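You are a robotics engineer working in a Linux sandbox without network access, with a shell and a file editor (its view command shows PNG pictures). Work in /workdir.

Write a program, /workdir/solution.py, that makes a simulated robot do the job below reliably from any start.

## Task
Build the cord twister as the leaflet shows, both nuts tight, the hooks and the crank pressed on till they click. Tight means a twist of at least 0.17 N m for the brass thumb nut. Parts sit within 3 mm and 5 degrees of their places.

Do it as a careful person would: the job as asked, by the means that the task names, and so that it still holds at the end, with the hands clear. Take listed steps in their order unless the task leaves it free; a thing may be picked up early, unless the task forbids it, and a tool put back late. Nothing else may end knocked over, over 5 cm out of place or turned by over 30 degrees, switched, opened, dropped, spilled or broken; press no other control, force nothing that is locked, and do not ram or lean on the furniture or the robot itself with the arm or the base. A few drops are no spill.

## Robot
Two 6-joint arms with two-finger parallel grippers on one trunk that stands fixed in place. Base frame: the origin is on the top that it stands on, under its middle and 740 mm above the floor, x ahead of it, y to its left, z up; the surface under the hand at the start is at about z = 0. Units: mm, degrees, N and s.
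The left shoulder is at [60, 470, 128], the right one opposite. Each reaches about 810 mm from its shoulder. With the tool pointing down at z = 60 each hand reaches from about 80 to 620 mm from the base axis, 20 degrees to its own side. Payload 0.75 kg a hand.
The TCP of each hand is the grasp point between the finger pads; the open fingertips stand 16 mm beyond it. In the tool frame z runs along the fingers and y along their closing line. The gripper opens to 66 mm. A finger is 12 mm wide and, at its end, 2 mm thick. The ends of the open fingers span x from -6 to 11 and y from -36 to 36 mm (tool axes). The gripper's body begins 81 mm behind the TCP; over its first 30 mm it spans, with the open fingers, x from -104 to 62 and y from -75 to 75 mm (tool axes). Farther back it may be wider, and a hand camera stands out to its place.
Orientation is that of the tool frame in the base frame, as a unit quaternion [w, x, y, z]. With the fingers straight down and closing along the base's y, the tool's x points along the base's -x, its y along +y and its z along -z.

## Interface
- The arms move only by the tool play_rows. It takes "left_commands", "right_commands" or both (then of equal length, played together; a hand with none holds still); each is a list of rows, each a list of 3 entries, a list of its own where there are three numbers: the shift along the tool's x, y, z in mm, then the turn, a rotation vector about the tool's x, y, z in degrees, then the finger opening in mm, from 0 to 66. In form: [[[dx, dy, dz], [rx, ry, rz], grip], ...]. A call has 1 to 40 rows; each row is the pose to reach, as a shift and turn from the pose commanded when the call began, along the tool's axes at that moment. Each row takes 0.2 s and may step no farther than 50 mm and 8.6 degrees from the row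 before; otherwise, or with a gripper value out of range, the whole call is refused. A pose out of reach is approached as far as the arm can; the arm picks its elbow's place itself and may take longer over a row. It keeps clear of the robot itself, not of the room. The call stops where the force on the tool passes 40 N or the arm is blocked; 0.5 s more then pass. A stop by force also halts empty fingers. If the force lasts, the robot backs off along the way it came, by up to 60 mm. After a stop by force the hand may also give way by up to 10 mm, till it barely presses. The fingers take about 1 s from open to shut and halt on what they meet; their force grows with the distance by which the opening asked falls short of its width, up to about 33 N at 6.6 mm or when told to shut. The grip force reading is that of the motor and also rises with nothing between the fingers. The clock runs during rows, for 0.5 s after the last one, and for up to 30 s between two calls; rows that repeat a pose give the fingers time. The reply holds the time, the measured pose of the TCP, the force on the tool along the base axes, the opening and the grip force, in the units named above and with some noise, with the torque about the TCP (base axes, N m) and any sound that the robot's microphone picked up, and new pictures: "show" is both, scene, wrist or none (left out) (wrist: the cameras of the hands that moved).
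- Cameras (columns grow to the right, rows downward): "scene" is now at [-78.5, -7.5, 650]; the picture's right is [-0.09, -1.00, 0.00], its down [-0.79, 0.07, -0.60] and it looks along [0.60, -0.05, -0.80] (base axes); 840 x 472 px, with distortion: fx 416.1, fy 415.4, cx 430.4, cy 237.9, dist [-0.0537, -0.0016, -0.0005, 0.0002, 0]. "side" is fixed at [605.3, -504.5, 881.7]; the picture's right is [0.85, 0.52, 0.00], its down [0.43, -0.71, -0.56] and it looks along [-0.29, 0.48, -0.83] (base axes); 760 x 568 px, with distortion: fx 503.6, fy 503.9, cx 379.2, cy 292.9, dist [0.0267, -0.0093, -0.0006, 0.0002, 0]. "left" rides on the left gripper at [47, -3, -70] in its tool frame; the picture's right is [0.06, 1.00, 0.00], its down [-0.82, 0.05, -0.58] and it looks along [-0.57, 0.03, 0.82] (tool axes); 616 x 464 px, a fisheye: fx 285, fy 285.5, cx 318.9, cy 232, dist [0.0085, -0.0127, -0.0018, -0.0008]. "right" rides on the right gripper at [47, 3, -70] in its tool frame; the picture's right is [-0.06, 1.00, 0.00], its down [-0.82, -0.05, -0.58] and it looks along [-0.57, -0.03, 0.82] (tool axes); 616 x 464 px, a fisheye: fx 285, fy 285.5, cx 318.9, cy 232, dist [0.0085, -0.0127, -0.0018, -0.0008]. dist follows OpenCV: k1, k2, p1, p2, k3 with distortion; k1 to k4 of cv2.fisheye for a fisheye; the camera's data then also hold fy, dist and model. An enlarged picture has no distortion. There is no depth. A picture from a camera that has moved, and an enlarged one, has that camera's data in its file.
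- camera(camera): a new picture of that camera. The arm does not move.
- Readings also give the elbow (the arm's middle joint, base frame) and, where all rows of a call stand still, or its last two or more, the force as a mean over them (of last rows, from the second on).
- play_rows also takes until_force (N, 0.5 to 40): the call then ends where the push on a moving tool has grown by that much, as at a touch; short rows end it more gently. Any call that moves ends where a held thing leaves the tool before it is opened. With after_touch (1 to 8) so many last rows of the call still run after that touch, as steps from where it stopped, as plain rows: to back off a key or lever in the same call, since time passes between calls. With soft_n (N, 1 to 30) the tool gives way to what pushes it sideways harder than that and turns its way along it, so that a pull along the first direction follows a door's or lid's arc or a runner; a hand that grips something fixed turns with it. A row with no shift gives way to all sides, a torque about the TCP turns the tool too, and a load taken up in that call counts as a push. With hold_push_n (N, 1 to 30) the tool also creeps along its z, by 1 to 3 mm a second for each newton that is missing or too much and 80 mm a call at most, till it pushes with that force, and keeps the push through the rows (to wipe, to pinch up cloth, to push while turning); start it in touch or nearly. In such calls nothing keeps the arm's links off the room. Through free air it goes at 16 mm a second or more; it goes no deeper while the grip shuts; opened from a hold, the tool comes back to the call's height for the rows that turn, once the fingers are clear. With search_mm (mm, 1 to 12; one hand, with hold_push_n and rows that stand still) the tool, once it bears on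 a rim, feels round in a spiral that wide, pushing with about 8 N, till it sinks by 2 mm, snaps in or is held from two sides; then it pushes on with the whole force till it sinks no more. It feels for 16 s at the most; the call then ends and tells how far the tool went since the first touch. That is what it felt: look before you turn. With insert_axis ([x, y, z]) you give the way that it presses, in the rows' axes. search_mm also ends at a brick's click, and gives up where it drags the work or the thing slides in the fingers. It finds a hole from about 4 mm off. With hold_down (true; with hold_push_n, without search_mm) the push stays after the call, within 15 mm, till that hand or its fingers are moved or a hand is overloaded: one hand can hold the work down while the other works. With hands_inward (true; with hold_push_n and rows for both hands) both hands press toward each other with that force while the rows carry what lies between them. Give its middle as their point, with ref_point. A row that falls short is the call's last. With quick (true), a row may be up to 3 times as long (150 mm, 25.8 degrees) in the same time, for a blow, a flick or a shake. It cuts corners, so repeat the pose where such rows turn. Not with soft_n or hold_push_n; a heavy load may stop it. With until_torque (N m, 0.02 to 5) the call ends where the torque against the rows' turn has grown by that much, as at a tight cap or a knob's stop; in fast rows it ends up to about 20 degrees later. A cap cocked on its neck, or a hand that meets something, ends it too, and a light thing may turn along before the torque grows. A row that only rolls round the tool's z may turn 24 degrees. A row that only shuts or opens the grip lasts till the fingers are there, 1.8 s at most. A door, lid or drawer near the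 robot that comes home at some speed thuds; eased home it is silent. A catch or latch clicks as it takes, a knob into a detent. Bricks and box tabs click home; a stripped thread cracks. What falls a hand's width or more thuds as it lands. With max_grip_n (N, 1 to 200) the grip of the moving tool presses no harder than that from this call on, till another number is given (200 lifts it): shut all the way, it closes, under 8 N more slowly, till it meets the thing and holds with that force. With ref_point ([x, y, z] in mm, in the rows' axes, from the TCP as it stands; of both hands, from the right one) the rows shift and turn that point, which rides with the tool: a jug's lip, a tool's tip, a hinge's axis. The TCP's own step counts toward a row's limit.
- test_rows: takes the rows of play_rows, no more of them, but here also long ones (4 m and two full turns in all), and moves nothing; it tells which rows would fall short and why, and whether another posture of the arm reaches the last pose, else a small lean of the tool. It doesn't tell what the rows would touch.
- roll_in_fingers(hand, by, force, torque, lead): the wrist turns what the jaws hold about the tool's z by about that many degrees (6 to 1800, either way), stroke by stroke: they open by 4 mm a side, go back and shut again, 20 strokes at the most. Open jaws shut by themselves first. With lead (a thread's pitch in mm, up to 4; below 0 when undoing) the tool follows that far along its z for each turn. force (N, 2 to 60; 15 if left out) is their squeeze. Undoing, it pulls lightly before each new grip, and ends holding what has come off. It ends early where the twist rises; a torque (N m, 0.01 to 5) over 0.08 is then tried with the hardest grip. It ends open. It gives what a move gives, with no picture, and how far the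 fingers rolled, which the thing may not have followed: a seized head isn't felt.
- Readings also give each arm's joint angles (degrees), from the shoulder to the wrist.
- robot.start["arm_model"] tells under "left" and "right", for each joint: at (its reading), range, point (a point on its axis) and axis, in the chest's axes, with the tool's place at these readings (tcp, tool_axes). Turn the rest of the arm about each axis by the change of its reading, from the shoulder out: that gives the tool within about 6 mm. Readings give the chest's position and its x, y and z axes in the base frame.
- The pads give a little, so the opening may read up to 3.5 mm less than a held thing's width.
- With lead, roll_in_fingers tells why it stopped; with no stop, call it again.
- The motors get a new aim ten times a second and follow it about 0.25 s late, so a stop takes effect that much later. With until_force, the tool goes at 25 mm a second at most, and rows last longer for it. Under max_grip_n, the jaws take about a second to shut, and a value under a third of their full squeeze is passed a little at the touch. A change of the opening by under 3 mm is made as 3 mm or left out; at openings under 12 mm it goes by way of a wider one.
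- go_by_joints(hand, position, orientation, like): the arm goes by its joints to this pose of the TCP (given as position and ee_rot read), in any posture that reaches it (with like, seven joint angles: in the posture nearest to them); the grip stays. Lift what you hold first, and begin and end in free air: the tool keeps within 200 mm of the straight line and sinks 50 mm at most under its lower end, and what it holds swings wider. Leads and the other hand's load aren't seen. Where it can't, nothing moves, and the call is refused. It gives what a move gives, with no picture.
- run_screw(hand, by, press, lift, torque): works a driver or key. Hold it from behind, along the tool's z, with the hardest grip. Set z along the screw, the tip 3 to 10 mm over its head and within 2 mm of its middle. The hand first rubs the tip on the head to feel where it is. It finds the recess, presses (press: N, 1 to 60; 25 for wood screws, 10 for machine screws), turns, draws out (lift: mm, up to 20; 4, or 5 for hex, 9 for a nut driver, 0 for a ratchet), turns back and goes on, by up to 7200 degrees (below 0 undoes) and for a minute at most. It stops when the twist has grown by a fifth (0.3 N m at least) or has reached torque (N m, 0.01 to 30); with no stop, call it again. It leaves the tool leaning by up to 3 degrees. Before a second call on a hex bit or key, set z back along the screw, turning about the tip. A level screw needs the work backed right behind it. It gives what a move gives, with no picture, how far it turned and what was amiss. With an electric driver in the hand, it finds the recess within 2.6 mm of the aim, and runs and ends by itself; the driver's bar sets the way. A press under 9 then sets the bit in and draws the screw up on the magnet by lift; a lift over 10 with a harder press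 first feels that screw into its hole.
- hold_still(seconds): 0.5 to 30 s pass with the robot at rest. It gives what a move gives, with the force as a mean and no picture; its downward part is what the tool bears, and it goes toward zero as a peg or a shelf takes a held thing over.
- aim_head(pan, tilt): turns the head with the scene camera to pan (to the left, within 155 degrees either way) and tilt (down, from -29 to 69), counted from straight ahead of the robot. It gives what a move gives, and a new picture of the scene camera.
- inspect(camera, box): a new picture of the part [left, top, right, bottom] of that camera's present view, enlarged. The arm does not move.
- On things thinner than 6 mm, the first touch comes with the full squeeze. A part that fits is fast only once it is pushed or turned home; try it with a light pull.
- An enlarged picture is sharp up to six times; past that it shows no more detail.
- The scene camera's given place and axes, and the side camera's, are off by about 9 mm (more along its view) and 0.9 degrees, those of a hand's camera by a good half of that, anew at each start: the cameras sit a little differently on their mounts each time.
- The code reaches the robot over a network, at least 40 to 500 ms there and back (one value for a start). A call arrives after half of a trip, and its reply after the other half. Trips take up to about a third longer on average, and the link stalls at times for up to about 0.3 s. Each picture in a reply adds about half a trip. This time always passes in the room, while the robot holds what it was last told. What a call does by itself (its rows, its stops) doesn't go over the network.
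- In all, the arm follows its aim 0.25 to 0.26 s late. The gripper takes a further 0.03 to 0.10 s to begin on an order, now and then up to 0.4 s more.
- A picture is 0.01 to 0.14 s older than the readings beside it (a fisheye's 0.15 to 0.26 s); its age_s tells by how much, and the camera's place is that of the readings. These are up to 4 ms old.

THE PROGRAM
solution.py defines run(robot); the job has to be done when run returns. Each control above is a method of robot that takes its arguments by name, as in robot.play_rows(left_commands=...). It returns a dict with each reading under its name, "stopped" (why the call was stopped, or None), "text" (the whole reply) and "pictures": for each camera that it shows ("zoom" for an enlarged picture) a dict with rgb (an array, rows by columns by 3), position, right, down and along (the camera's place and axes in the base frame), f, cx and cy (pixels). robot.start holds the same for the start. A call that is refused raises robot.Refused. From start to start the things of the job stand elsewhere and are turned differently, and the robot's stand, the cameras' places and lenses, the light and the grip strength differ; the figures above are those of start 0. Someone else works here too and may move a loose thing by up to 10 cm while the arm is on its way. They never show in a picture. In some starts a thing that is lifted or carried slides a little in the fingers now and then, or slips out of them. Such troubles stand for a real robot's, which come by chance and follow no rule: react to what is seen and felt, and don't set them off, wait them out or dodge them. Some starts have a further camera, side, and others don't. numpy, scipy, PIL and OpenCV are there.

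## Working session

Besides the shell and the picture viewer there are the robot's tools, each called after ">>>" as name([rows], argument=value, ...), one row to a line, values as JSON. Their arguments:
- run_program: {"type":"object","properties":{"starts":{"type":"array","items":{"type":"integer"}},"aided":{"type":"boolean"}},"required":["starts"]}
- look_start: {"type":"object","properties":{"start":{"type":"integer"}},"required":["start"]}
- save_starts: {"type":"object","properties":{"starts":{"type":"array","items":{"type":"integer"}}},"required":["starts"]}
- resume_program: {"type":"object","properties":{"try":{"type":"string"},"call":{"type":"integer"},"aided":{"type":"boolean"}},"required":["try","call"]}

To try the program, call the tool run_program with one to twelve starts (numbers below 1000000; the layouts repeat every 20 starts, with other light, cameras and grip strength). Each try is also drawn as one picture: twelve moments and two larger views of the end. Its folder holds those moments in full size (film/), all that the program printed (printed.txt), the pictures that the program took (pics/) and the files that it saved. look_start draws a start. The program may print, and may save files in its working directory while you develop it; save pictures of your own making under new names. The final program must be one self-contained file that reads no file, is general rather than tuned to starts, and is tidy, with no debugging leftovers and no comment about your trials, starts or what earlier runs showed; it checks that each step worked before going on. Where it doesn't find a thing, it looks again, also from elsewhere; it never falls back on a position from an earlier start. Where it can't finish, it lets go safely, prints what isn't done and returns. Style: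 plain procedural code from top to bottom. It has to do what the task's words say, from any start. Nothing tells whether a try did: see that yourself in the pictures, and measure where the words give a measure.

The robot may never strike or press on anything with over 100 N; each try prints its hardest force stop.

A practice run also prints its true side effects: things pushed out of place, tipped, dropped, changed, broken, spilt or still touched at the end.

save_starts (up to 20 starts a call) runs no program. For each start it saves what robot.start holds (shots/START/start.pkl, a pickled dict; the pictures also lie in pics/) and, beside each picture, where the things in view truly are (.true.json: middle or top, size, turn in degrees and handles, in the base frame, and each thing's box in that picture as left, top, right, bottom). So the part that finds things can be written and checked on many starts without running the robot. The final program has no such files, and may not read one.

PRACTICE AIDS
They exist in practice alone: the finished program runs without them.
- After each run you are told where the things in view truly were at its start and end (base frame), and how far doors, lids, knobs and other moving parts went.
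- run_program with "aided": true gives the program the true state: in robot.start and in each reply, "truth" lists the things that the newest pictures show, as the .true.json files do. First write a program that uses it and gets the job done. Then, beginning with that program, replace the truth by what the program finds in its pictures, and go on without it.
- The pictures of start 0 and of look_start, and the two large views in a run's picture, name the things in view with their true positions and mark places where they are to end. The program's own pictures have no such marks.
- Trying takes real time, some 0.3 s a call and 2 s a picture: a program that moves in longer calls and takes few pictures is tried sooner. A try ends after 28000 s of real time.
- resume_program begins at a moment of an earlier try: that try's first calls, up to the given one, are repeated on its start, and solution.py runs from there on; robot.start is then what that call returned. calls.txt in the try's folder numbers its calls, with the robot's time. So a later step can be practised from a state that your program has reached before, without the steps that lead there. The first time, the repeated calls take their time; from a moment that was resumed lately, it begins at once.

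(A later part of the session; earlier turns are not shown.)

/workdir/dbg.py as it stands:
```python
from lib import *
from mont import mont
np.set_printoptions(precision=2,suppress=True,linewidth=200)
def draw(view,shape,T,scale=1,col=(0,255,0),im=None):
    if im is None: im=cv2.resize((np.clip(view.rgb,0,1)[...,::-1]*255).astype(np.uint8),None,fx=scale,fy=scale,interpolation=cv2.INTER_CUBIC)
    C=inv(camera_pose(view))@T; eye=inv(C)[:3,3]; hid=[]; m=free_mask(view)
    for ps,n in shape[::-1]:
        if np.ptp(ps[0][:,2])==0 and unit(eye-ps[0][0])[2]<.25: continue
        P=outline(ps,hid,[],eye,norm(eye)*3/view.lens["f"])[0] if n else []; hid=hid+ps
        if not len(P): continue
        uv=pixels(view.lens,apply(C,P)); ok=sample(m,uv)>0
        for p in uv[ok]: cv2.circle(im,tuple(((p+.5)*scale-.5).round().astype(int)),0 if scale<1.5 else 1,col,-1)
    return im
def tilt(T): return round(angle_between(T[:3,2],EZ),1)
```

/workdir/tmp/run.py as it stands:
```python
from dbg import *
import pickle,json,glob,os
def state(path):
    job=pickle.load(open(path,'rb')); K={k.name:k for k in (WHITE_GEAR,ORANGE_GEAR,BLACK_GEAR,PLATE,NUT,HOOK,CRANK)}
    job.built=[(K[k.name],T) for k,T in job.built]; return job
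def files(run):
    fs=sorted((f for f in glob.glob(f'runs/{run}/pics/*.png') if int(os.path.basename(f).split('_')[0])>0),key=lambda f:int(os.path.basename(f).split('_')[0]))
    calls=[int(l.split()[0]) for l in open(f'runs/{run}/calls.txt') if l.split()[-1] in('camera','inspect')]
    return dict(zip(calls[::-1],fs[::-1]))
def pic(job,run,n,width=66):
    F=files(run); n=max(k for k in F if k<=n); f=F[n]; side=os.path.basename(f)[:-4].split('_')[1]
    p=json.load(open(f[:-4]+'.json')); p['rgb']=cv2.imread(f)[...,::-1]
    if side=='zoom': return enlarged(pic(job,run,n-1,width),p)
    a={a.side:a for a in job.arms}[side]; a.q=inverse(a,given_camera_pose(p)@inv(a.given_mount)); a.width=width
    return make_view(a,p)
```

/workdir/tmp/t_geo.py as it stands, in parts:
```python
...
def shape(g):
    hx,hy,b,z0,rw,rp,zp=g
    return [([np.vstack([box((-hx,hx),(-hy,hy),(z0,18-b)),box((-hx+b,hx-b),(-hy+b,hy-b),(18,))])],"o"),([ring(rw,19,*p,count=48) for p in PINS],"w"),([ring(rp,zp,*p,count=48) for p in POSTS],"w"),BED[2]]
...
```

View /workdir/tmp/m.png

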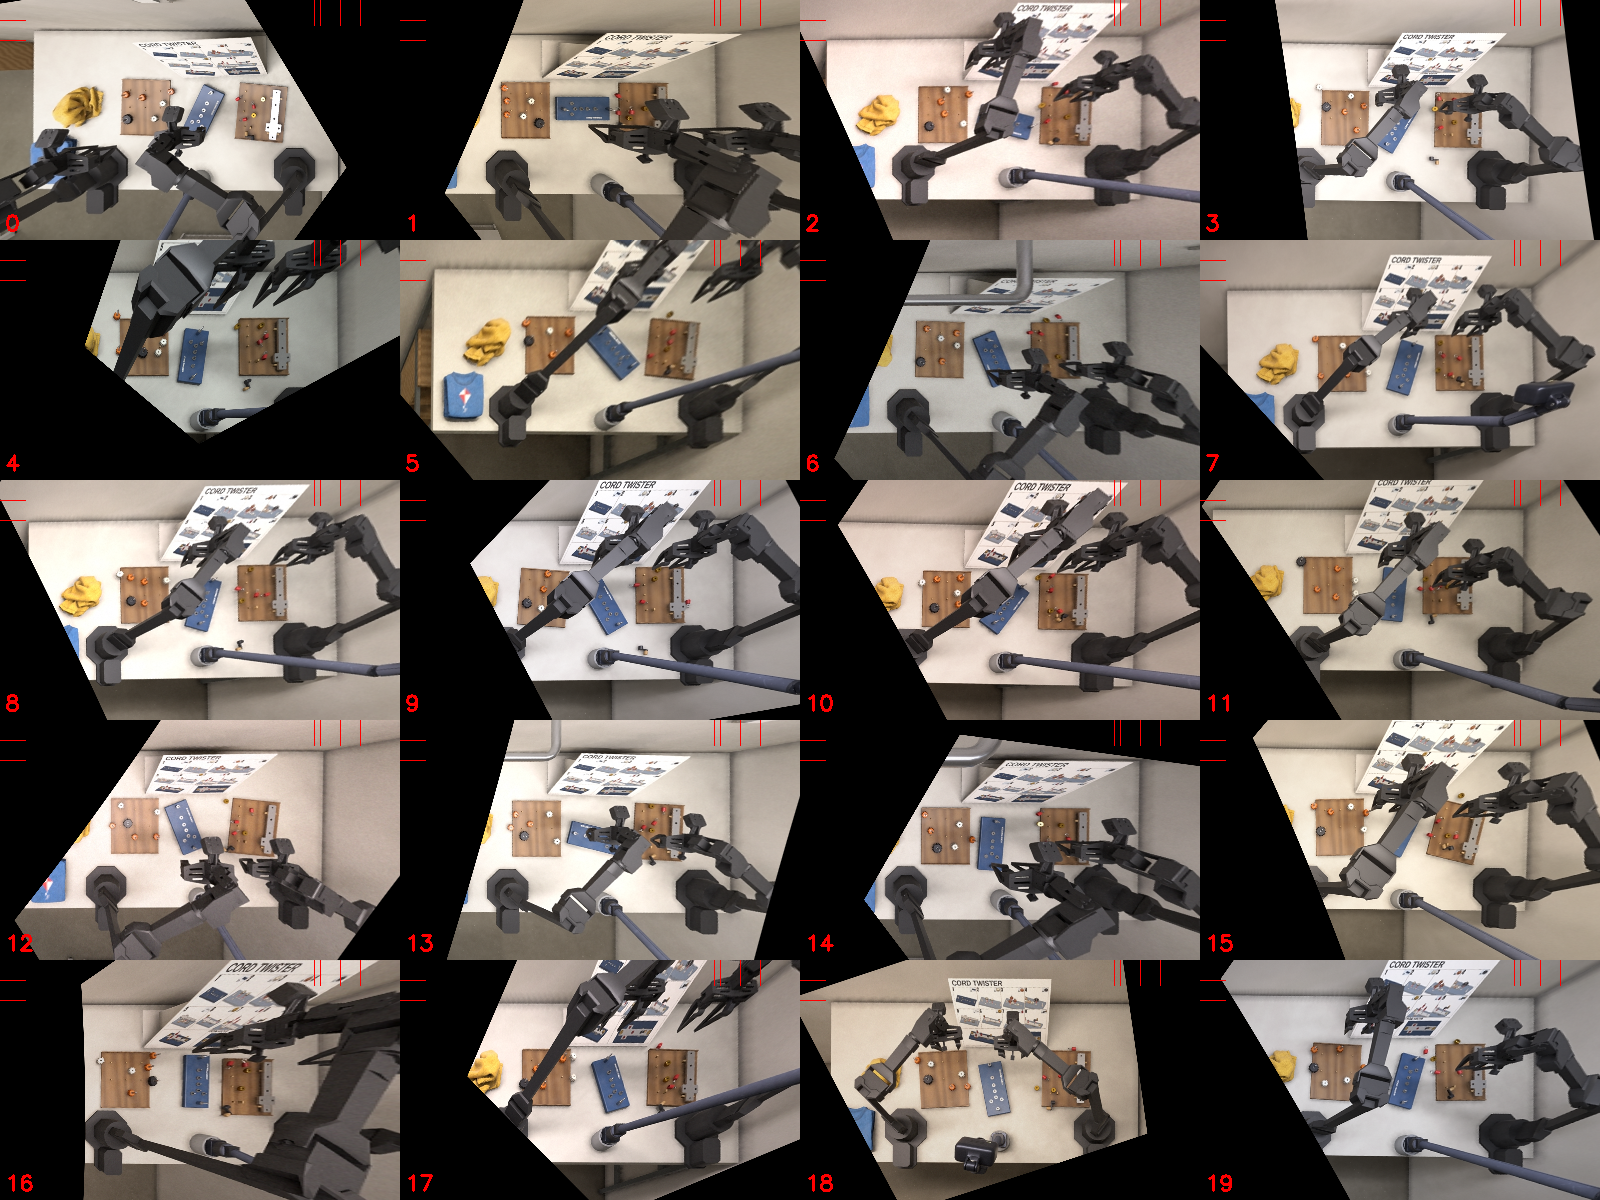

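```bash
cd /workdir
grep -n "" runs/032_start10/trace.txt | sed -n '/STATE s10/,$p' | head -24 | cut -c1-220; grep -n "" runs/032_start11/trace.txt | sed -n '/STATE s12/,$p' | sed -n '8,26p' | cut -c1-220
cat > tmp/v.py <<'E'
from run import *
import sys
ims=[]
for spec in sys.argv[1:]:
    run_,n=spec.split('@'); F=files(run_); n=max(k for k in F if k<=int(n)); im=cv2.imread(F[n]); im=cv2.resize(im,(int(480*im.shape[1]/im.shape[0]),480),interpolation=cv2.INTER_AREA)
    c=np.zeros((480,520,3),np.uint8); w=min(520,im.shape[1]); o=(im.shape[1]-w)//2; c[:,:w]=im[:,o:o+w]
    cv2.putText(c,f'{run_[4:]}@{n}',(5,20),0,0.6,(0,0,255),2); ims.append(c)
while len(ims)%3: ims.append(ims[0]*0)
cv2.imwrite('tmp/m.png',np.vstack([np.hstack(ims[k:k+3]) for k in range(0,len(ims),3)]))
E
grep -E "camera|inspect" runs/032_start10/calls.txt | awk '$1>801 && $1<840' | tr '\n' ';'; echo; grep -E "camera|inspect" runs/032_start11/calls.txt | awk '$1>959 && $1<1000' | tr '\n' ';'
```

```text
233:[801 1782] STATE s10.pkl at call 801
234:[805 1787]      >> lag right [31. -9. 96.  4. 95. 32.] [ 0.6  1.   2.1  0.  -1.9  0. ]
235:[809 1794]   fit_part hook s0.87 n137 [ 358.3 -242.1   13.5] t93 h-11 | err [ 2.2 -1.9 -1.5] true t92 y78.0
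236:[809 1794]  find hook [ 358.3 -242.1   13.5] t93 h-11
237:[809 1794]  plan_move none
238:[812 1800]      >> lag right [40. -9. 98.  4. 94. 41.] [ 0.2  1.   2.8  0.  -2.  -0.2]
239:[812 1801]  plan_relay 7.0 right yaw169 pitch-0 q[ 34.  16. 109.   4.  56.  47.]
240:[823 1817]   reach_round s0.79 n142 moved [-0.1  0.3  1. ] grip-in-hand [ 0.  -0.6 -1.5] F[ 0.7  1.8 -1. ]
241:[826 1828]  pick False w32.2
242:[833 1838]   fit_part hook s0.86 n127 [ 356.8 -245.9   13.9] t89 h-8 | err [ 1.9 -2.6  0.4] true t90 y81.0
243:[833 1838]  find hook [ 356.8 -245.9   13.9] t89 h-8
244:[833 1838]  plan_move none
245:[836 1844]  plan_relay 11.9 right yaw172 pitch-10 q[ 30.  20. 103.  11.  65.  37.]
246:[845 1859]   reach_round s0.81 n138 moved [ 0.7  0.3 -0.7] grip-in-hand [-0.2 -1.1 -3.2] F[ 4.7  2.2 -2. ]
247:[846 1866]   !! MOVED parts board [-2. -5.  0.]
248:[848 1868]  pick False w32.5
249:[855 1879]   fit_part hook s0.90 n129 [ 356.2 -248.9   13.1] t90 h-7 | err [ 2.4 -2.2 -0.9] true t90 y83.0
250:[855 1879]  find hook [ 356.2 -248.9   13.1] t90 h-7
251:[855 1879]  plan_move none
252:[858 1885]  plan_relay 17.6 right yaw173 pitch10 q[ 38.  12. 117.  -6.  46.  53.]
253:[868 1899]   reach_round s0.81 n135 moved [-0.1 -0.   0.5] grip-in-hand [-0.9 -0.  -2.8] F[ 2.   2.1 -3.7]
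254:[869 1906]   !! MOVED parts board [-1. -4. -2.]
255:[871 1909]  pick False w32.5
256:[878 1920]   fit_part hook s0.88 n126 [ 355.3 -253.7   12.9] t91 h-6 | err [ 2.5 -2.6 -1.4] true t90 y84.0
282:[972 2127]   fit_part crank s0.75 n100 [ 186.8 -118.8    8.5] t87 h-79 | err [5.3 3.2 0.4] true t89 y10.0
283:[972 2127]  find crank [ 186.8 -118.8    8.5] t87 h-79
284:[972 2127]  plan_move 10.1 right yaw-79 pitch38 q[  48.    7.  137.   68.   33. -115.]
285:[973 2130]       >> play_rows stops so far: 1
286:[974 2132]       >> play_rows stops so far: 1
287:[975 2134]       >> play_rows stops so far: 1
288:[976 2135]       >> hold_still stops so far: 1
289:[979 2140]       >> play_rows stops so far: 1
290:[980 2142]       >> play_rows stops so far: 1
291:[981 2144]       >> play_rows stops so far: 1
292:[982 2146]        >> play_rows stops so far: 1
293:[983 2147]        >> play_rows stops so far: 1
294:[984 2148]        >> play_rows stops so far: 1
295:[984 2148]    lower False off 5.7
296:[984 2148]   reach_round s0.89 n109 moved [-0.5  0.4 -0.2] grip-in-hand [ 6.4  2.3 -0.3] F[ 3.7  3.  -1.2]
297:[985 2153]      >> play_rows stops so far: 1
298:[986 2154]      >> play_rows stops so far: 1
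299:[987 2155]      >> play_rows stops so far: 1
300:[987 2155]  pick False w30.0
805 1555.9 s camera;808 1559.8 s camera;809 1560.1 s inspect;812 1567.2 s camera;816 1573.7 s camera;817 1573.9 s inspect;829 1603.7 s camera;832 1607.9 s camera;833 1608.1 s inspect;836 1614.6 s camera;
964 1956.1 s camera;968 1962.0 s camera;971 1967.8 s camera;972 1968.1 s inspect;977 1980.0 s camera;978 1980.3 s inspect;992 2016.0 s camera;995 2021.6 s camera;996 2022.0 s inspect;
```

```bash
cd /workdir && ./py tmp/v.py 032_start10@808 032_start10@809 032_start10@817 032_start11@971 032_start11@972 032_start11@978
```

```text
(no output)
```

View /workdir/tmp/m.png

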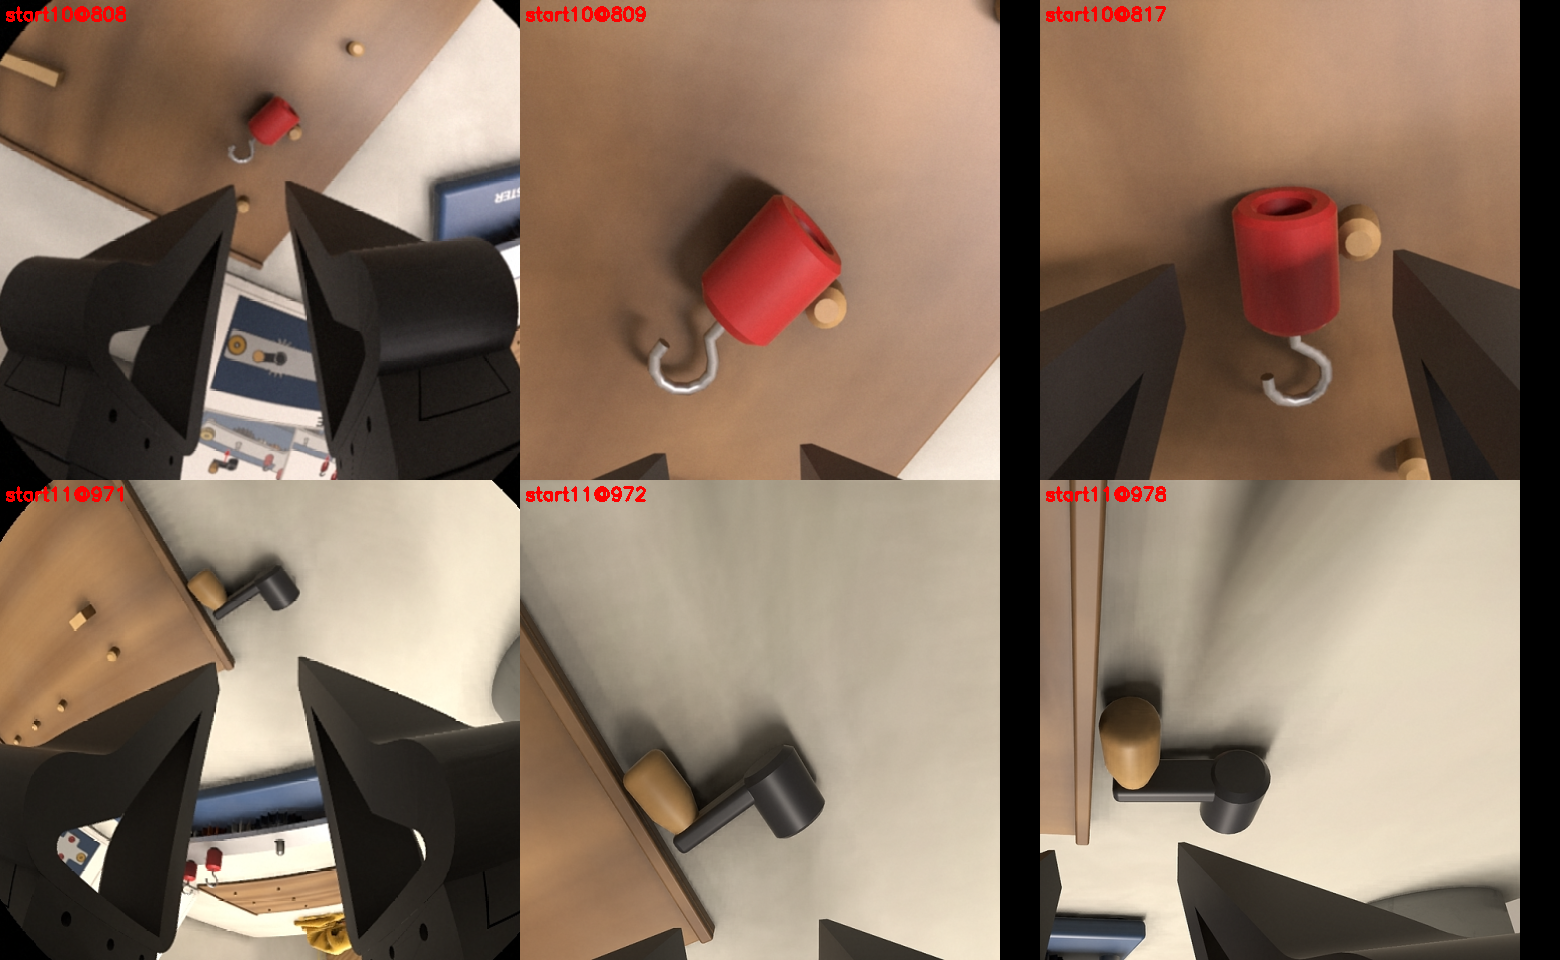

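```bash
cd /workdir && for s in 5 9; do echo "== $s"; grep -vE "stops so far|fit_part|lag|roll |centre_on|wrench|from_the_top|stroke_span|find |STATE" runs/032_start$s/trace.txt | awk '/search|sank|felt|put_on False|left the tool|spiral/ {for(i=NR-5;i<=NR+1;i++) want[i]=1} {l[NR]=$0} END {for(i=1;i<=NR;i++) if(want[i]) print l[i]}' | cut -c1-200 | head -60; done
```

```text
== 5
[144 206]  pick True w32.5
[148 213]   load s0.71 n160 [-0.6  0.5 -0.9] turn [ 3.3 -0.4 -0.3] [342.7 -22.9  67.2] t2 h-4 | err [-0.1  1.1  0.2] true t2 y-64.0
[154 228]   load s0.75 n174 [-1.1  0.5 -0.2] turn [ 0.   0.4 -0. ] [339.9 -21.5  36.5] t0 h-3 | err [-0.1 -0.5 -0.5] true t0 y-63.0
[157 232]   lower True off 0.9
[158 235]   press 5 [340.6 -22.7  28. ] t1 h-4 F[-0.6 -1.9  6.7] 
[159 244]       >> play_rows the left tool went since the first touch: [-1.2, 0.9, -10.3] / stopped in row 10 (left hand): it sank and bears again, or is held from two sides; the commanded pose is now
[159 244]   press 5 [339.2 -22.1  17.6] t1 h-3 F[ 2.5 -2.6  3.9] 
[406 705]   load s0.91 n179 [-0.2  0.2 -6.2] turn [ 0.2 -0.3 15.3] [ 248.6 -106.2   83.5] t1 h71 | err [-0.6 -0.2  1.5] true t1 y-154.0
[406 705]   bed s0.99 n193 [ 1.7 -0.5 -0.2 -0.   0.1 -0. ]
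[412 719]   load s0.90 n176 [-0.1  0.2 -6.3] turn [-0.2  0.1  0.2] [ 249.4 -100.6   60.2] t1 h71 | err [-0.6 -0.7  1.2] true t1 y-154.0
[416 728]   lower True off 2.7
[417 734]   press 5 [250.2 -99.7  51.3] t1 h71 F[0.6 1.6 9.1] 
[418 751]       >> play_rows the right tool went since the first touch: [-1.6, -2.1, -6.3] / stopped in row 10 (right hand): it sank and bears again, or is held from two sides; the commanded pose is n
[418 751]   press 5 [ 248.7 -101.3   45. ] t1 h71 F[0.5 2.  1.8] 
[551 1128]  pick True w22.7
[556 1137]   load s0.82 n168 [ 1.3  0.2 -5.5] turn [ 0.7 -0.6 -0.1] [412.6  42.3  83.6] t0 h58 | err [-0.3  0.3  0.6] true t0 y-136.0
[560 1147]   load s0.77 n168 [ 1.2  0.1 -5.5] turn [ 0.2 -0.5  0.1] [412.2  43.6  53.6] t0 h59 | err [-0.9  0.6  0.6] true t1 y-136.0
[564 1152]   lower False off 3.6
[565 1157]   press 5 [414.   45.7  52.6] t1 h59 F[ 6.8 12.7  6. ] 
[566 1172]       >> play_rows the right tool went since the first touch: [-2.1, -3.2, -9.6] / stopped in row 10 (right hand): it sank and bears again, or is held from two sides; the commanded pose is 
[566 1172]   press 5 [412.1  42.9  43.2] t2 h59 F[1.4 5.4 4. ] 
[748 1689]   load s0.75 n89 [ 3.2  0.4 -6. ] turn [ 13.7   1.1 -12.8] [265.3 -55.3  88.9] t2 h-57 | err [-2.2  1.   4.2] true t1 y28.0
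[748 1689]   bed s0.98 n176 [-0.8 -1.7  0.1 -0.   0.2 -0.2]
[754 1704]   load s0.82 n94 [ 3.1  0.4 -5.8] turn [ 2.2 -0.1 -2.6] [265.6 -54.2  59.8] t1 h-54 | err [-1.3  0.6  4.1] true t2 y28.0
[758 1718]   lower False off 5.9
[759 1726]   press 5 [264.7 -54.9  55.1] t1 h-54 F[-1.3  7.5  9. ] 
[760 1741]       >> play_rows the right tool went since the first touch: [-0.5, -0.3, -8.9] / stopped in row 10 (right hand): it sank and bears again, or is held from two sides; the commanded pose is 
[760 1741]   press 5 [264.1 -55.   45.9] t0 h-54 F[0.2 0.4 0.8] 
[765 1753]   load s0.80 n89 [ 3.   0.3 -5.7] turn [-0.   0.1 -0.1] [265.2 -55.4  84.6] t0 h-61 | err [-1.8  0.6  3.9] true t1 y21.0
[769 1763]   load s0.81 n92 [ 2.9  0.4 -5.6] turn [-0.  -0.2  0. ] [265.9 -54.2  60.5] t1 h-61 | err [-2.1  0.4  3.8] true t2 y21.0
[772 1772]   lower False off 6.2
[773 1780]   press 5 [265.5 -54.7  55.3] t0 h-61 F[-0.2  9.2  9.3] 
[774 1806]       >> play_rows the right tool went since the first touch: [-0.8, -1.3, -9.3] / stopped in row 10 (right hand): it sank and bears again, or is held from two sides; the commanded pose is 
[774 1806]   press 5 [264.6 -55.7  45.9] t1 h-60 F[-0.1  0.9  2. ] 
[779 1816]   load s0.79 n89 [ 3.   0.3 -5.6] turn [-0.4  0.1  0.4] [264.5 -55.   80.3] t0 h-61 | err [-1.5  1.   3.6] true t1 y21.0
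[783 1827]   load s0.80 n90 [ 2.9  0.3 -5.5] turn [ 0.2 -0.2 -0.3] [266.3 -53.8  61.7] t1 h-61 | err [-1.6  0.8  4. ] true t2 y21.0
[786 1836]   lower False off 7.4
[787 1844]   press 5 [266.8 -52.8  56.7] t1 h-61 F[0.5 8.5 7.7] 
[788 1884]       >> play_rows the right tool went since the first touch: [-2.2, -2.4, -10.8] / stopped in row 10 (right hand): it sank and bears again, or is held from two sides; the commanded pose is
[788 1884]   press 5 [264.3 -55.2  45.7] t1 h-61 F[ 0.1  0.7 -0.6] 
[955 2295]  pick True w15.1
[961 2307]   load s0.72 n83 [ 0.8  0.2 -2.6] turn [-3.   0.1  1.7] [318.2 -42.3  86.1] t0 h131 | err [-0.8 -0.1  0.4] true t0 y-33.0
[966 2320]   load s0.73 n82 [ 1.   0.2 -3.1] turn [ 1.5 -0.2 -1.2] [317.1 -40.9  62.1] t1 h133 | err [-1.  -0.3  0.4] true t1 y-33.0
[969 2328]   lower True off 1.9
[970 2336]   press 5 [316.4 -42.3  51.2] t1 h133 F[-1.   4.7  8.2] 
[971 2352]       >> play_rows the right tool went since the first touch: [0.0, -1.1, -8.7] / stopped in row 10 (right hand): it sank and bears again, or is held from two sides; the commanded pose is n
[971 2352]   press 5 [316.4 -43.   42.3] t1 h133 F[ -3.4 -11.4  -0.6] 
== 9
[132 193]  pick True w32.2
[136 201]   load s0.68 n162 [-0.9  0.4 -1.7] turn [-0.7 -0.6 -0. ] [273.3 -27.4  61.7] t2 h-44 | err [-0.9 -1.3 -1.3] true t1 y-15.0
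[144 224]   load s0.71 n170 [-0.7  0.4 -2. ] turn [-0.3  0.1 -0.1] [271.6 -24.   38.7] t1 h-44 | err [-0.5 -0.9 -0.3] true t0 y-15.0
[147 228]   lower True off 0.6
[148 232]   press 5 [271.3 -24.2  26.7] t1 h-44 F[ 3.1 -7.5  8.5] 
[149 244]       >> play_rows the left tool went since the first touch: [-0.3, 0.4, -9.4] / stopped in row 10 (left hand): it sank and bears again, or is held from two sides; the commanded pose is now 
[149 244]   press 5 [271.1 -23.7  17.5] t2 h-44 F[-1.5  3.6  2.2] 
[304 495]  pick True w6.4
[309 503]   load s0.82 n231 [-0.2  0.5 -5.5] turn [ 0.  -1.7  0.2] [308.1  -2.1  62. ] t2 h-10 | err [-1.2  0.4  1. ] true t0 y-10.0
[318 525]   load s0.87 n251 [-0.   0.5 -5.7] turn [-0.  -0.3  0.2] [303.9  -4.8  37.4] t1 h-10 | err [-0.3  1.6  1.4] true t1 y-10.0
[322 531]   lower True off 1.7
[323 537]   press 5 [304.6  -5.6  23.6] t1 h-10 F[-1.6  3.8  9.6] 
[324 577]       >> play_rows the left tool went since the first touch: [-1.3, 3.0, -4.7] / stopped in row 10 (left hand): it sank and bears again, or is held from two sides; the commanded pose is now 
[324 577]   press 5 [304.2  -4.   18.8] t5 h-9 F[-3.4  4.9  1.8] 
[586 1130]  pick True w22.7
[591 1138]   load s0.90 n178 [ 0.6 -0.1 -6.9] turn [-0.2  0.7  0. ] [359.   25.1  84.1] t1 h105 | err [-0.2  0.2  1.1] true t1 y135.0
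[597 1156]   load s0.93 n184 [ 0.6 -0.  -7. ] turn [-0.2 -0.4  0.1] [356.5  27.5  59.8] t1 h105 | err [-0.5  0.4  0.8] true t1 y135.0
[599 1158]   lower False off 14.9
[600 1161]   press 5 [357.8  28.9  53.5] t2 h105 F[ 9.4 13.5  8.4] 
[601 1171]       >> play_rows the right tool went since the first touch: [-2.0, -2.3, -9.3] / stopped in row 10 (right hand): it sank and bears again, or is held from two sides; the commanded pose is 
[601 1171]   press 5 [355.9  26.5  44.2] t3 h105 F[5.8 6.6 5.5] 
[822 1704]  pick True w14.6
[827 1716]   load s0.73 n66 [ 2.4  0.6 -7.4] turn [ 0.2  0.2 -0.5] [193.9 -38.   80.9] t0 h49 | err [-0.3  1.   5.2] true t1 y-53.0
[833 1732]   load s0.77 n73 [ 0.6  0.5 -4.9] turn [-8.9 -0.6  8.5] [190.7 -39.   60.7] t1 h37 | err [-0.7  0.1  2. ] true t1 y-52.0
[836 1740]   lower False off 5.2
[837 1747]   press 5 [192.5 -42.3  54.8] t2 h37 F[1.3 1.  8.5] 
[838 1787]       >> play_rows the left tool went since the first touch: [10.2, -3.8, -15.1] / stopped in row 10 (left hand): it sank and bears again, or is held from two sides; the commanded pose is n
[838 1787]   press 5 [202.8 -46.1  39.9] t2 h37 F[ 2.9 -1.3  1.1] 
[880 1919]   load s0.80 n92 [-0.4  0.5 -7.5] turn [ 1.2 12.4 12.3] [190.  -31.2  66.8] t14 h6 | err [-0.9  0.1  0.5] true t14 y-74.0
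[886 1942]   load s0.83 n93 [-0.4  0.5 -7.4] turn [ -2.9  -0.  -13. ] [191.3 -39.6  62.5] t1 h20 | err [-1.   0.7 -0.2] true t1 y-73.0
[886 1942]   bed s0.79 n198 [-0.1 -0.2 -0.5  0.2 -0.1  0. ]
[890 1954]   lower False off 3.9
[891 1961]   press 5 [191.3 -40.6  52.1] t1 h20 F[ 0.1 -3.6  7.8] 
[892 1986]       >> play_rows the left tool went since the first touch: [-0.7, 2.4, -10.1] / stopped in row 10 (left hand): it sank and bears again, or is held from two sides; the commanded pose is no
[892 1986]   press 5 [190.8 -38.6  42.1] t2 h20 F[-0.5  5.8 -0.1] 
[1041 2295]   load s0.84 n77 [ 0.7  0.5 -4.2] turn [-8.1 -0.1  8.7] [242.4 -37.   93.6] t2 h-129 | err [-1.1  0.4  0.9] true t2 y-71.0
[1041 2295]   bed s0.97 n162 [ 1.   1.3  0.4 -0.  -0.2  0.2]
[1045 2304]   load s0.78 n78 [ 0.8  0.5 -4.4] turn [-9.1 -0.3  9.9] [244.3 -35.8  64.6] t2 h-142 | err [-1.3  0.7  0.9] true t2 y-71.0
[1049 2315]   lower True off 3.1
[1050 2322]   press 5 [243.8 -35.6  52.8] t2 h-142 F[2.  2.1 7.2] 
[1051 2348]       >> play_rows the left tool went since the first touch: [-0.2, 1.3, -9.7] / stopped in row 10 (left hand): it sank and bears again, or is held from two sides; the commanded pose is no
[1051 2348]   press 5 [243.6 -34.5  43.1] t3 h-142 F[0.1 0.8 3.2] 
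[1072 2389]  press 16 [245.5 -40.1  62.6] F[ 0.8 -2.8 20. ] 
[1079 2401] press_home ==== True
[1096 2458]  plan_move 9.5 right yaw171 pitch30 q[117.   5. 134. -24.  64. 145.]
[1108 2478]   reach_round s0.86 n101 moved [ 0.6  0.  -0.6] grip-in-hand [-0.1 -0.3 -2.4] F[ 1.4 -2.5 -0.4]
[1110 2481]  pick True w14.8
[1110 2481]  put_on False
[1113 2486]  lower True off -0.2
[1120 2495]  plan_move 9.7 right yaw173 pitch30 q[118.   3. 136. -25.  63. 144.]
[1133 2515]   reach_round s0.83 n105 moved [ 0.5  0.2 -0.9] grip-in-hand [ 0.   0.2 -1.8] F[ 0.   0.6 -3.5]
[1135 2517]  pick True w13.4
[1135 2517]  put_on False
[1138 2522]  lower True off -1.0
```

```bash
cd /workdir && echo == 4; sed -n '/STATE s7/,/STATE s9/p' runs/032_start4/trace.txt | grep -E "centre_on False|tighten|from_the_top|stroke_span|reach_round|wrench|MOVED|put_on|plan_" | cut -c1-170 | head -50; echo == 7; grep -B6 -A8 -E "left the tool" runs/032_start7/trace.txt | cut -c1-200 | head -30;  grep -B3 -A3 -E "wrench False" runs/032_start7/trace.txt | cut -c1-220 | head -20; echo; grep -B8 -A3 "put_on False" runs/032_start4/trace.txt | cut -c1-170
```

```text
== 4
[374 593]  plan_move 1.6 right yaw197 pitch10 q[ 23.  19. 105.   2.  46.  10.]
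[385 609]   reach_round s0.80 n235 moved [-0.1  0.2  0.4] grip-in-hand [-0.9  0.3 -6.8] F[ 0.4  0.2 -1.9]
[412 678]  put_on True
[418 685]  from_the_top left lean 0 [52. 56. 33. -2. 92. -6.]
[418 685]  stroke_span (-155, 155)
[432 701]  reach_round s0.84 n276 moved [0.1 0.9 1.3] grip-in-hand [-3.3  0.9 -5.4] F[ 11.7 -14.7   0.4]
[438 708]  centre_on False s0.87 n283 nut z44.4 in-hand [-0.1  0.6  2.4] z50.8
[445 718]  from_the_top left lean 0 [52. 55. 34. -2. 92. -6.]
[445 718]  stroke_span (-155, 155)
[456 733]  reach_round s0.79 n265 moved [-0.3 -0.9 -0.2] grip-in-hand [-3.5  0.1 -6.9] F[-9.  11.5 -3. ]
[461 738]  centre_on False s0.86 n275 nut z44.4 in-hand [ 0.1 -0.3 -7. ] z41.4
[468 748]  from_the_top left lean 0 [52. 55. 34. -2. 92. -6.]
[468 748]  stroke_span (-155, 155)
[478 761]  reach_round s0.77 n256 moved [-0.6 -0.7  0.1] grip-in-hand [ -2.6   0.3 -12. ] F[ 1.3 -1.8 -3.8]
[482 764]  centre_on False s0.85 n270 nut z44.5 in-hand [ 0.4 -0.1 -6.7] z41.8
[489 775]  from_the_top left lean 0 [52. 55. 34. -2. 91. -6.]
[489 775]  stroke_span (-155, 155)
[501 788]  reach_round s0.70 n232 moved [-0.  -1.1  0.2] grip-in-hand [-4.2  0.5 -6.6] F[-7.2  9.8 -3. ]
[520 855]   !! MOVED cord twister bed [0. 3. 2.]
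[526 863]  centre_on False s0.87 n283 nut z42.8 in-hand [ 0.  -0.6 -5.7] z41.0
[533 873]  from_the_top left lean 0 [52. 53. 37. -2. 90. -6.]
[533 873]  stroke_span (-155, 155)
[543 888]  reach_round s0.65 n217 moved [ 0.2 -1.4  1. ] grip-in-hand [-4.  -0.5 -6.3] F[ 3.4 -3.3 -2.2]
[549 894]  centre_on False s0.87 n280 nut z43.0 in-hand [-0.5  0.1  1.5] z48.5
[556 904]  from_the_top left lean 0 [52. 53. 37. -2. 90. -6.]
[556 904]  stroke_span (-155, 155)
[567 919]  reach_round s0.69 n229 moved [ 0.2 -1.6  1. ] grip-in-hand [-3.9 -0.  -6.8] F[-8.2  9.8 -2.6]
[593 1020]   !! MOVED cord twister bed [-1.  2.  2.]
[610 1063]  centre_on False s0.87 n277 nut z39.7 in-hand [-0.4  0.1  4.5] z48.2
[616 1076]  from_the_top left lean 0 [51. 52. 39. -2. 89. -6.]
[616 1076]  stroke_span (-155, 155)
[625 1089]  reach_round s0.72 n239 moved [-0.2 -0.7  1.3] grip-in-hand [-2.9  0.7 -4.6] F[ 11.4 -14.6  -0.3]
[666 1222]  wrench True [0.07, 0.14, 0.15, 0.15, 0.0, 0.08, 0.09, 0.0, 0.21, 0.23, 0.24, 0.29] w 22.0 ([420.0, 34.0, 44.0], -58.0, 0)
[674 1237]  wrench True [0.28] w 22.0 ([420.0, 34.0, 44.0], -58.0, 0)
[681 1249] tighten ==== True ([420.0, 34.0, 44.0], -58.0, 0)
[697 1271]  plan_move 0.3 right yaw226 pitch-0 q[35. 35. 78.  3. 66. -8.]
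[709 1288]   reach_round s0.77 n261 moved [-0.1 -0.  -0.3] grip-in-hand [ 1.9 -0.2 -1.7] F[5.7 4.6 0. ]
[724 1322]  put_on True
[730 1329]  from_the_top left lean 0 [72. 23. 92. -2. 66.  4.]
[730 1329]  stroke_span (-155, 155)
[744 1348]  reach_round s0.81 n267 moved [-0.6 -0.1 -0.7] grip-in-hand [ -3.9   0.6 -11.2] F[ 1.8 -4.9 -0.5]
[757 1389]  centre_on False s0.89 n298 nut z42.5 in-hand [-0.1 -0.4 -5.1] z41.4
[763 1401]  from_the_top left lean 0 [72. 23. 92. -2. 66.  4.]
[763 1401]  stroke_span (-155, 155)
[772 1415]  reach_round s0.82 n274 moved [-0.7 -0.3 -0.3] grip-in-hand [-4.  -0.4 -7.4] F[ 1.2 -2.3 -3.3]
[813 1622]   !! MOVED cord twister bed [0. 3. 0.]
[833 1700]  wrench True [0.16, 0.36] w 22.4 ([201.0, 59.0, 44.0], -134.0, 0)
[845 1726]  wrench True [0.23, 0.28] w 22.8 ([201.0, 59.0, 44.0], -134.0, 0)
[852 1738] tighten ==== True ([201.0, 59.0, 44.0], -134.0, 0)
== 7
[1020 2160]   press 5 [344.5 -50.7  42.5] t1 h-141 F[ 0.2 -1.4  9.8] 
[1020 2160]  put_on True
[1026 2171]  fit_part crank s0.95 n106 [345.2 -51.1  40.7] t1 h-143 | err [ 5.8  5.4 -0.5] true t0 y-144.0
[1026 2171] bring ==== crank [54.3  1.2 40.7] t1 h-126
[1026 2171]  from_the_top right lean 0 [ 56.  34.  69.  -2.  80. -70.]
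[1037 2189]  reach_round s0.87 n109 moved [-0.7 -0.5  0.6] grip-in-hand [ -0.1  30.  -10.3] F[3.5 4.8 1.7]
[1039 2204]      >> play_rows heard: snap / stopped in row 10 (right hand): the held thing left the tool; the commanded pose is now the measured one
[1039 2204]  press 10 [337.7 -48.   62.6] F[1.3 2.5 5.7] 
[1046 2214]  fit_part crank s0.97 n111 [344.7 -51.5  40.4] t0 h-138 | err [5.2 5.1 0.3] true t0 y-139.0
[1046 2214] press_home ==== True
[1046 2214] STATE s13.pkl at call 1046
[694 1431]  centre_on True s0.85 n274 nut z38.0 in-hand [0.  0.4 2.2] z44.1
[696 1443]      >> play_rows stopped in row 15 (right hand): the torque grew by the amount asked; the commanded pose is now the measured one
[696 1443]  roll False q6 -52 z44.4 w22.9 tq -0.19
[724 1521]  wrench False [0.11, 0.21, 0.26, 0.24, 0.17, 0.13, 0.16, 0.15, 0.09, 0.06, 0.11, 0.13, 0.26, 0.27] w 22.3 ([397.0, -76.0, 44.0], 93.0, 0)
[729 1528]  centre_on True s0.88 n282 nut z37.7 in-hand [0.3 0.1 2.4] z44.1
[731 1536]      >> play_rows stopped in row 3 (right hand): the torque grew by the amount asked; the commanded pose is now the measured one
[731 1536]  roll False q6 -148 z44.1 w22.3 tq -0.19

[852 1738]  fit_part thumb nut s0.86 n260 [201.7  57.7  37.8] t1 h16 | err [ 0.8 -1.3  0.8] true t0 y-134.0
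[852 1738] tighten ==== True ([201.0, 59.0, 44.0], -134.0, 0)
[852 1738] STATE s9.pkl at call 852
[861 1751]   fit_part hook s0.83 n125 [ 396.1 -317.2   12.4] t89 h3 | err [-0.6 -3.2 -1.3] true t90 y92.0
[861 1751]  find hook [ 396.1 -317.2   12.4] t89 h3
[861 1752]  plan_move 19.6 right yaw3 pitch38 q[  18.   39.   78.   13.   99. -164.]
[873 1772]   reach_round s0.86 n147 moved [ 0.  -0.7 -0.2] grip-in-hand [-0.1  0.  -1.9] F[-1.8 -0.1 -1.7]
[875 1775]  pick True w14.7
[875 1775]  put_on False
[878 1781]  lower True off -0.3
[885 1792]  fit_part hook s0.83 n128 [ 390.8 -318.3   12.5] t89 h3 | err [-1.  -2.3 -1.3] true t90 y92.0
[885 1792]  plan_move 20.7 right yaw3 pitch38 q[  18.   38.   80.   13.   98. -164.]
```

```bash
cd /workdir && grep -hE ">>" runs/032_start*/trace.txt | sed -E 's/^\[[0-9 ]+\] +//; s/[-0-9.]+/N/g; s/ +/ /g' | cut -c1-150 | sort | uniq -c | sort -rn | head -20; for s in 1 2 4 5 6 7 8 9 10 11; do echo -n "start $s: "; grep -E "pick False|put_on False|reach_round.*None|fit_part.*s0.[0-5]" runs/032_start$s/trace.txt | sed -E 's/^\[([0-9]+) [0-9]+\] +/\1:/' | cut -c1-34 | head -8| tr '\n' '|'; echo; done
python3 - <<'E'
import re,glob
for f in sorted(glob.glob('/workdir/runs/032_start*/trace.txt')):
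    prev=None
    for l in open(f):
        if ' pick ' in l: prev=None; first=True
        m=re.search(r'load s(\S+) n\d+ \[(.*?)\] turn \[(.*?)\]',l)
        if m:
            p=[float(x) for x in m[2].split()]
            if prev and max(abs(a-b) for a,b in zip(p,prev))>1.5: print(f[14:25],l[:130].strip(),'prev',prev)
            prev=p
E
```

```text
    158 >> play_rows stops so far: N
     40 >> lag left [ N N N N N N] [N N N N N N]
     33 >> hold_still stops so far: N
     29 >> play_rows heard: snap
     21 >> lag right [N N N N N N] [N N N N N N]
     17 >> play_rows the left tool went since the first touch: [N, N, N] / stopped in row N (left hand): it sank and bears again, or is held from two sides; t
     17 >> lag right [N N N N N N] [ N N N N N N]
     17 >> lag right [ N N N N N N] [N N N N N N]
     13 >> play_rows the right tool went since the first touch: [N, N, N] / stopped in row N (right hand): it sank and bears again, or is held from two sides;
     11 >> play_rows stopped in row N (left hand): the torque grew by the amount asked; the commanded pose is now the measured one
     11 >> lag left [N N N N N N] [N N N N N N]
     10 >> lag right [ N N N N N N] [ N N N N N N]
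      9 >> lag left [ N N N N N N] [N N N N N N ]
      9 >> lag left [ N N N N N N] [ N N N N N N]
      8 >> play_rows stopped in row N (right hand): the torque grew by the amount asked; the commanded pose is now the measured one
      7 >> lag left [N N N N N N] [ N N N N N N]
      4 >> lag right [N N N N N N] [N N N N N N ]
      3 >> play_rows the right tool went since the first touch: [N, N, N]
      3 >> lag left [ N N N N N N] [ N N N N N N ]
      1 >> play_rows the right upper arm leant on something, up to N N / stops so far: N / stopped in row N (right hand): the arm was blocked (upper arm on so
start 1: 318:fit_part black gear s0.23 n58 |
start 2: 
start 4: 875:put_on False|
start 5: 
start 6: 1002:fit_part crank s0.23 n24 [259|1006:fit_part crank s0.24 n25 [250|1010:fit_part crank s0.25 n25 [260|
start 7: 
start 8: 
start 9: 1088:fit_part crank s0.43 n71 [250|1110:put_on False|1135:put_on False|
start 10: 138:reach_round s0.07 n19 moved No|138:pick False w48.2|737:fit_part hook s0.36 n53 [ 216.|826:pick False w32.2|848:pick False w32.5|871:pick False w32.5|895:pick False w32.5|917:pick False w32.8|
start 11: 987:pick False w30.0|1011:pick False w29.7|1035:pick False w29.7|1058:pick False w29.7|1080:pick False w29.7|1108:pick False w29.7|1134:pick False w29.7|1157:pick False w29.7|
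032_start10 [766 1691]   load s0.90 n91 [ 0.4  0.3 -1.8] turn [-24.5  -0.3  23.6] [252.2  41.   58.7] t1 h144 | err [ 2.9 -3.1  0. ] true t1 y prev [2.3, 0.2, -4.5]
032_start11 [747 1608]   load s0.77 n96 [ 1.2  0.4 -3.3] turn [-12.2   0.9  10.9] [382.7  32.7  64.7] t2 h101 | err [6.3 2.2 0.9] true t2 y-16 prev [-1.9, 0.0, 1.7]
032_start5/ [906 2208]   load s0.78 n87 [ 1.   0.2 -4.3] turn [-5.4  0.7  5.2] [304.3 -92.2  68.1] t1 h153 | err [0.1 0.4 1.4] true t2 y-117.0 prev [-1.8, 0.1, 0.0]
032_start6/ [854 1847]   load s0.81 n87 [-4.2  0.3  1.3] turn [-4.1 -0.4  3.6] [351.4  98.6  58.9] t1 h97 | err [-4.   0.5 -3.8] true t1 y-178 prev [-2.9, 0.3, -0.5]
032_start7/ [106 159]   load s0.66 n155 [0.3 0.2 2.9] turn [0.3 0.5 0.1] [251.3 -21.5  38.3] t2 h28 | err [4.4 4.7 2.3] true t1 y-63.0 prev [-0.7, 0.4, -0.3]
032_start7/ [150 229]   load s0.71 n168 [-1.3  0.4 -0. ] turn [ 0.1  0.3 -0.1] [311.5 -39.5  38.4] t1 h58 | err [ 5.5  4.6 -0.6] true t1 y-93. prev [-0.2, 0.3, -1.8]
032_start7/ [893 1885]   load s0.79 n75 [-0.   0.3 -3.6] turn [-2.1 -0.1  2.2] [228.3 -42.6  55.7] t1 h-60 | err [4.2 4.2 0. ] true t1 y31.0 prev [1.2, 0.3, -5.4]
032_start8/ [734 1507]   load s0.86 n78 [ 0.1  0.1 -3. ] turn [ 4.9 -0.4 -5.2] [220.2  32.9  57. ] t1 h157 | err [ 4.8 -2.4  0.3] true t1 y-11 prev [1.7, 0.2, -5.1]
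032_start9/ [833 1732]   load s0.77 n73 [ 0.6  0.5 -4.9] turn [-8.9 -0.6  8.5] [190.7 -39.   60.7] t1 h37 | err [-0.7  0.1  2. ] true t1 y-52. prev [2.4, 0.6, -7.4]
```

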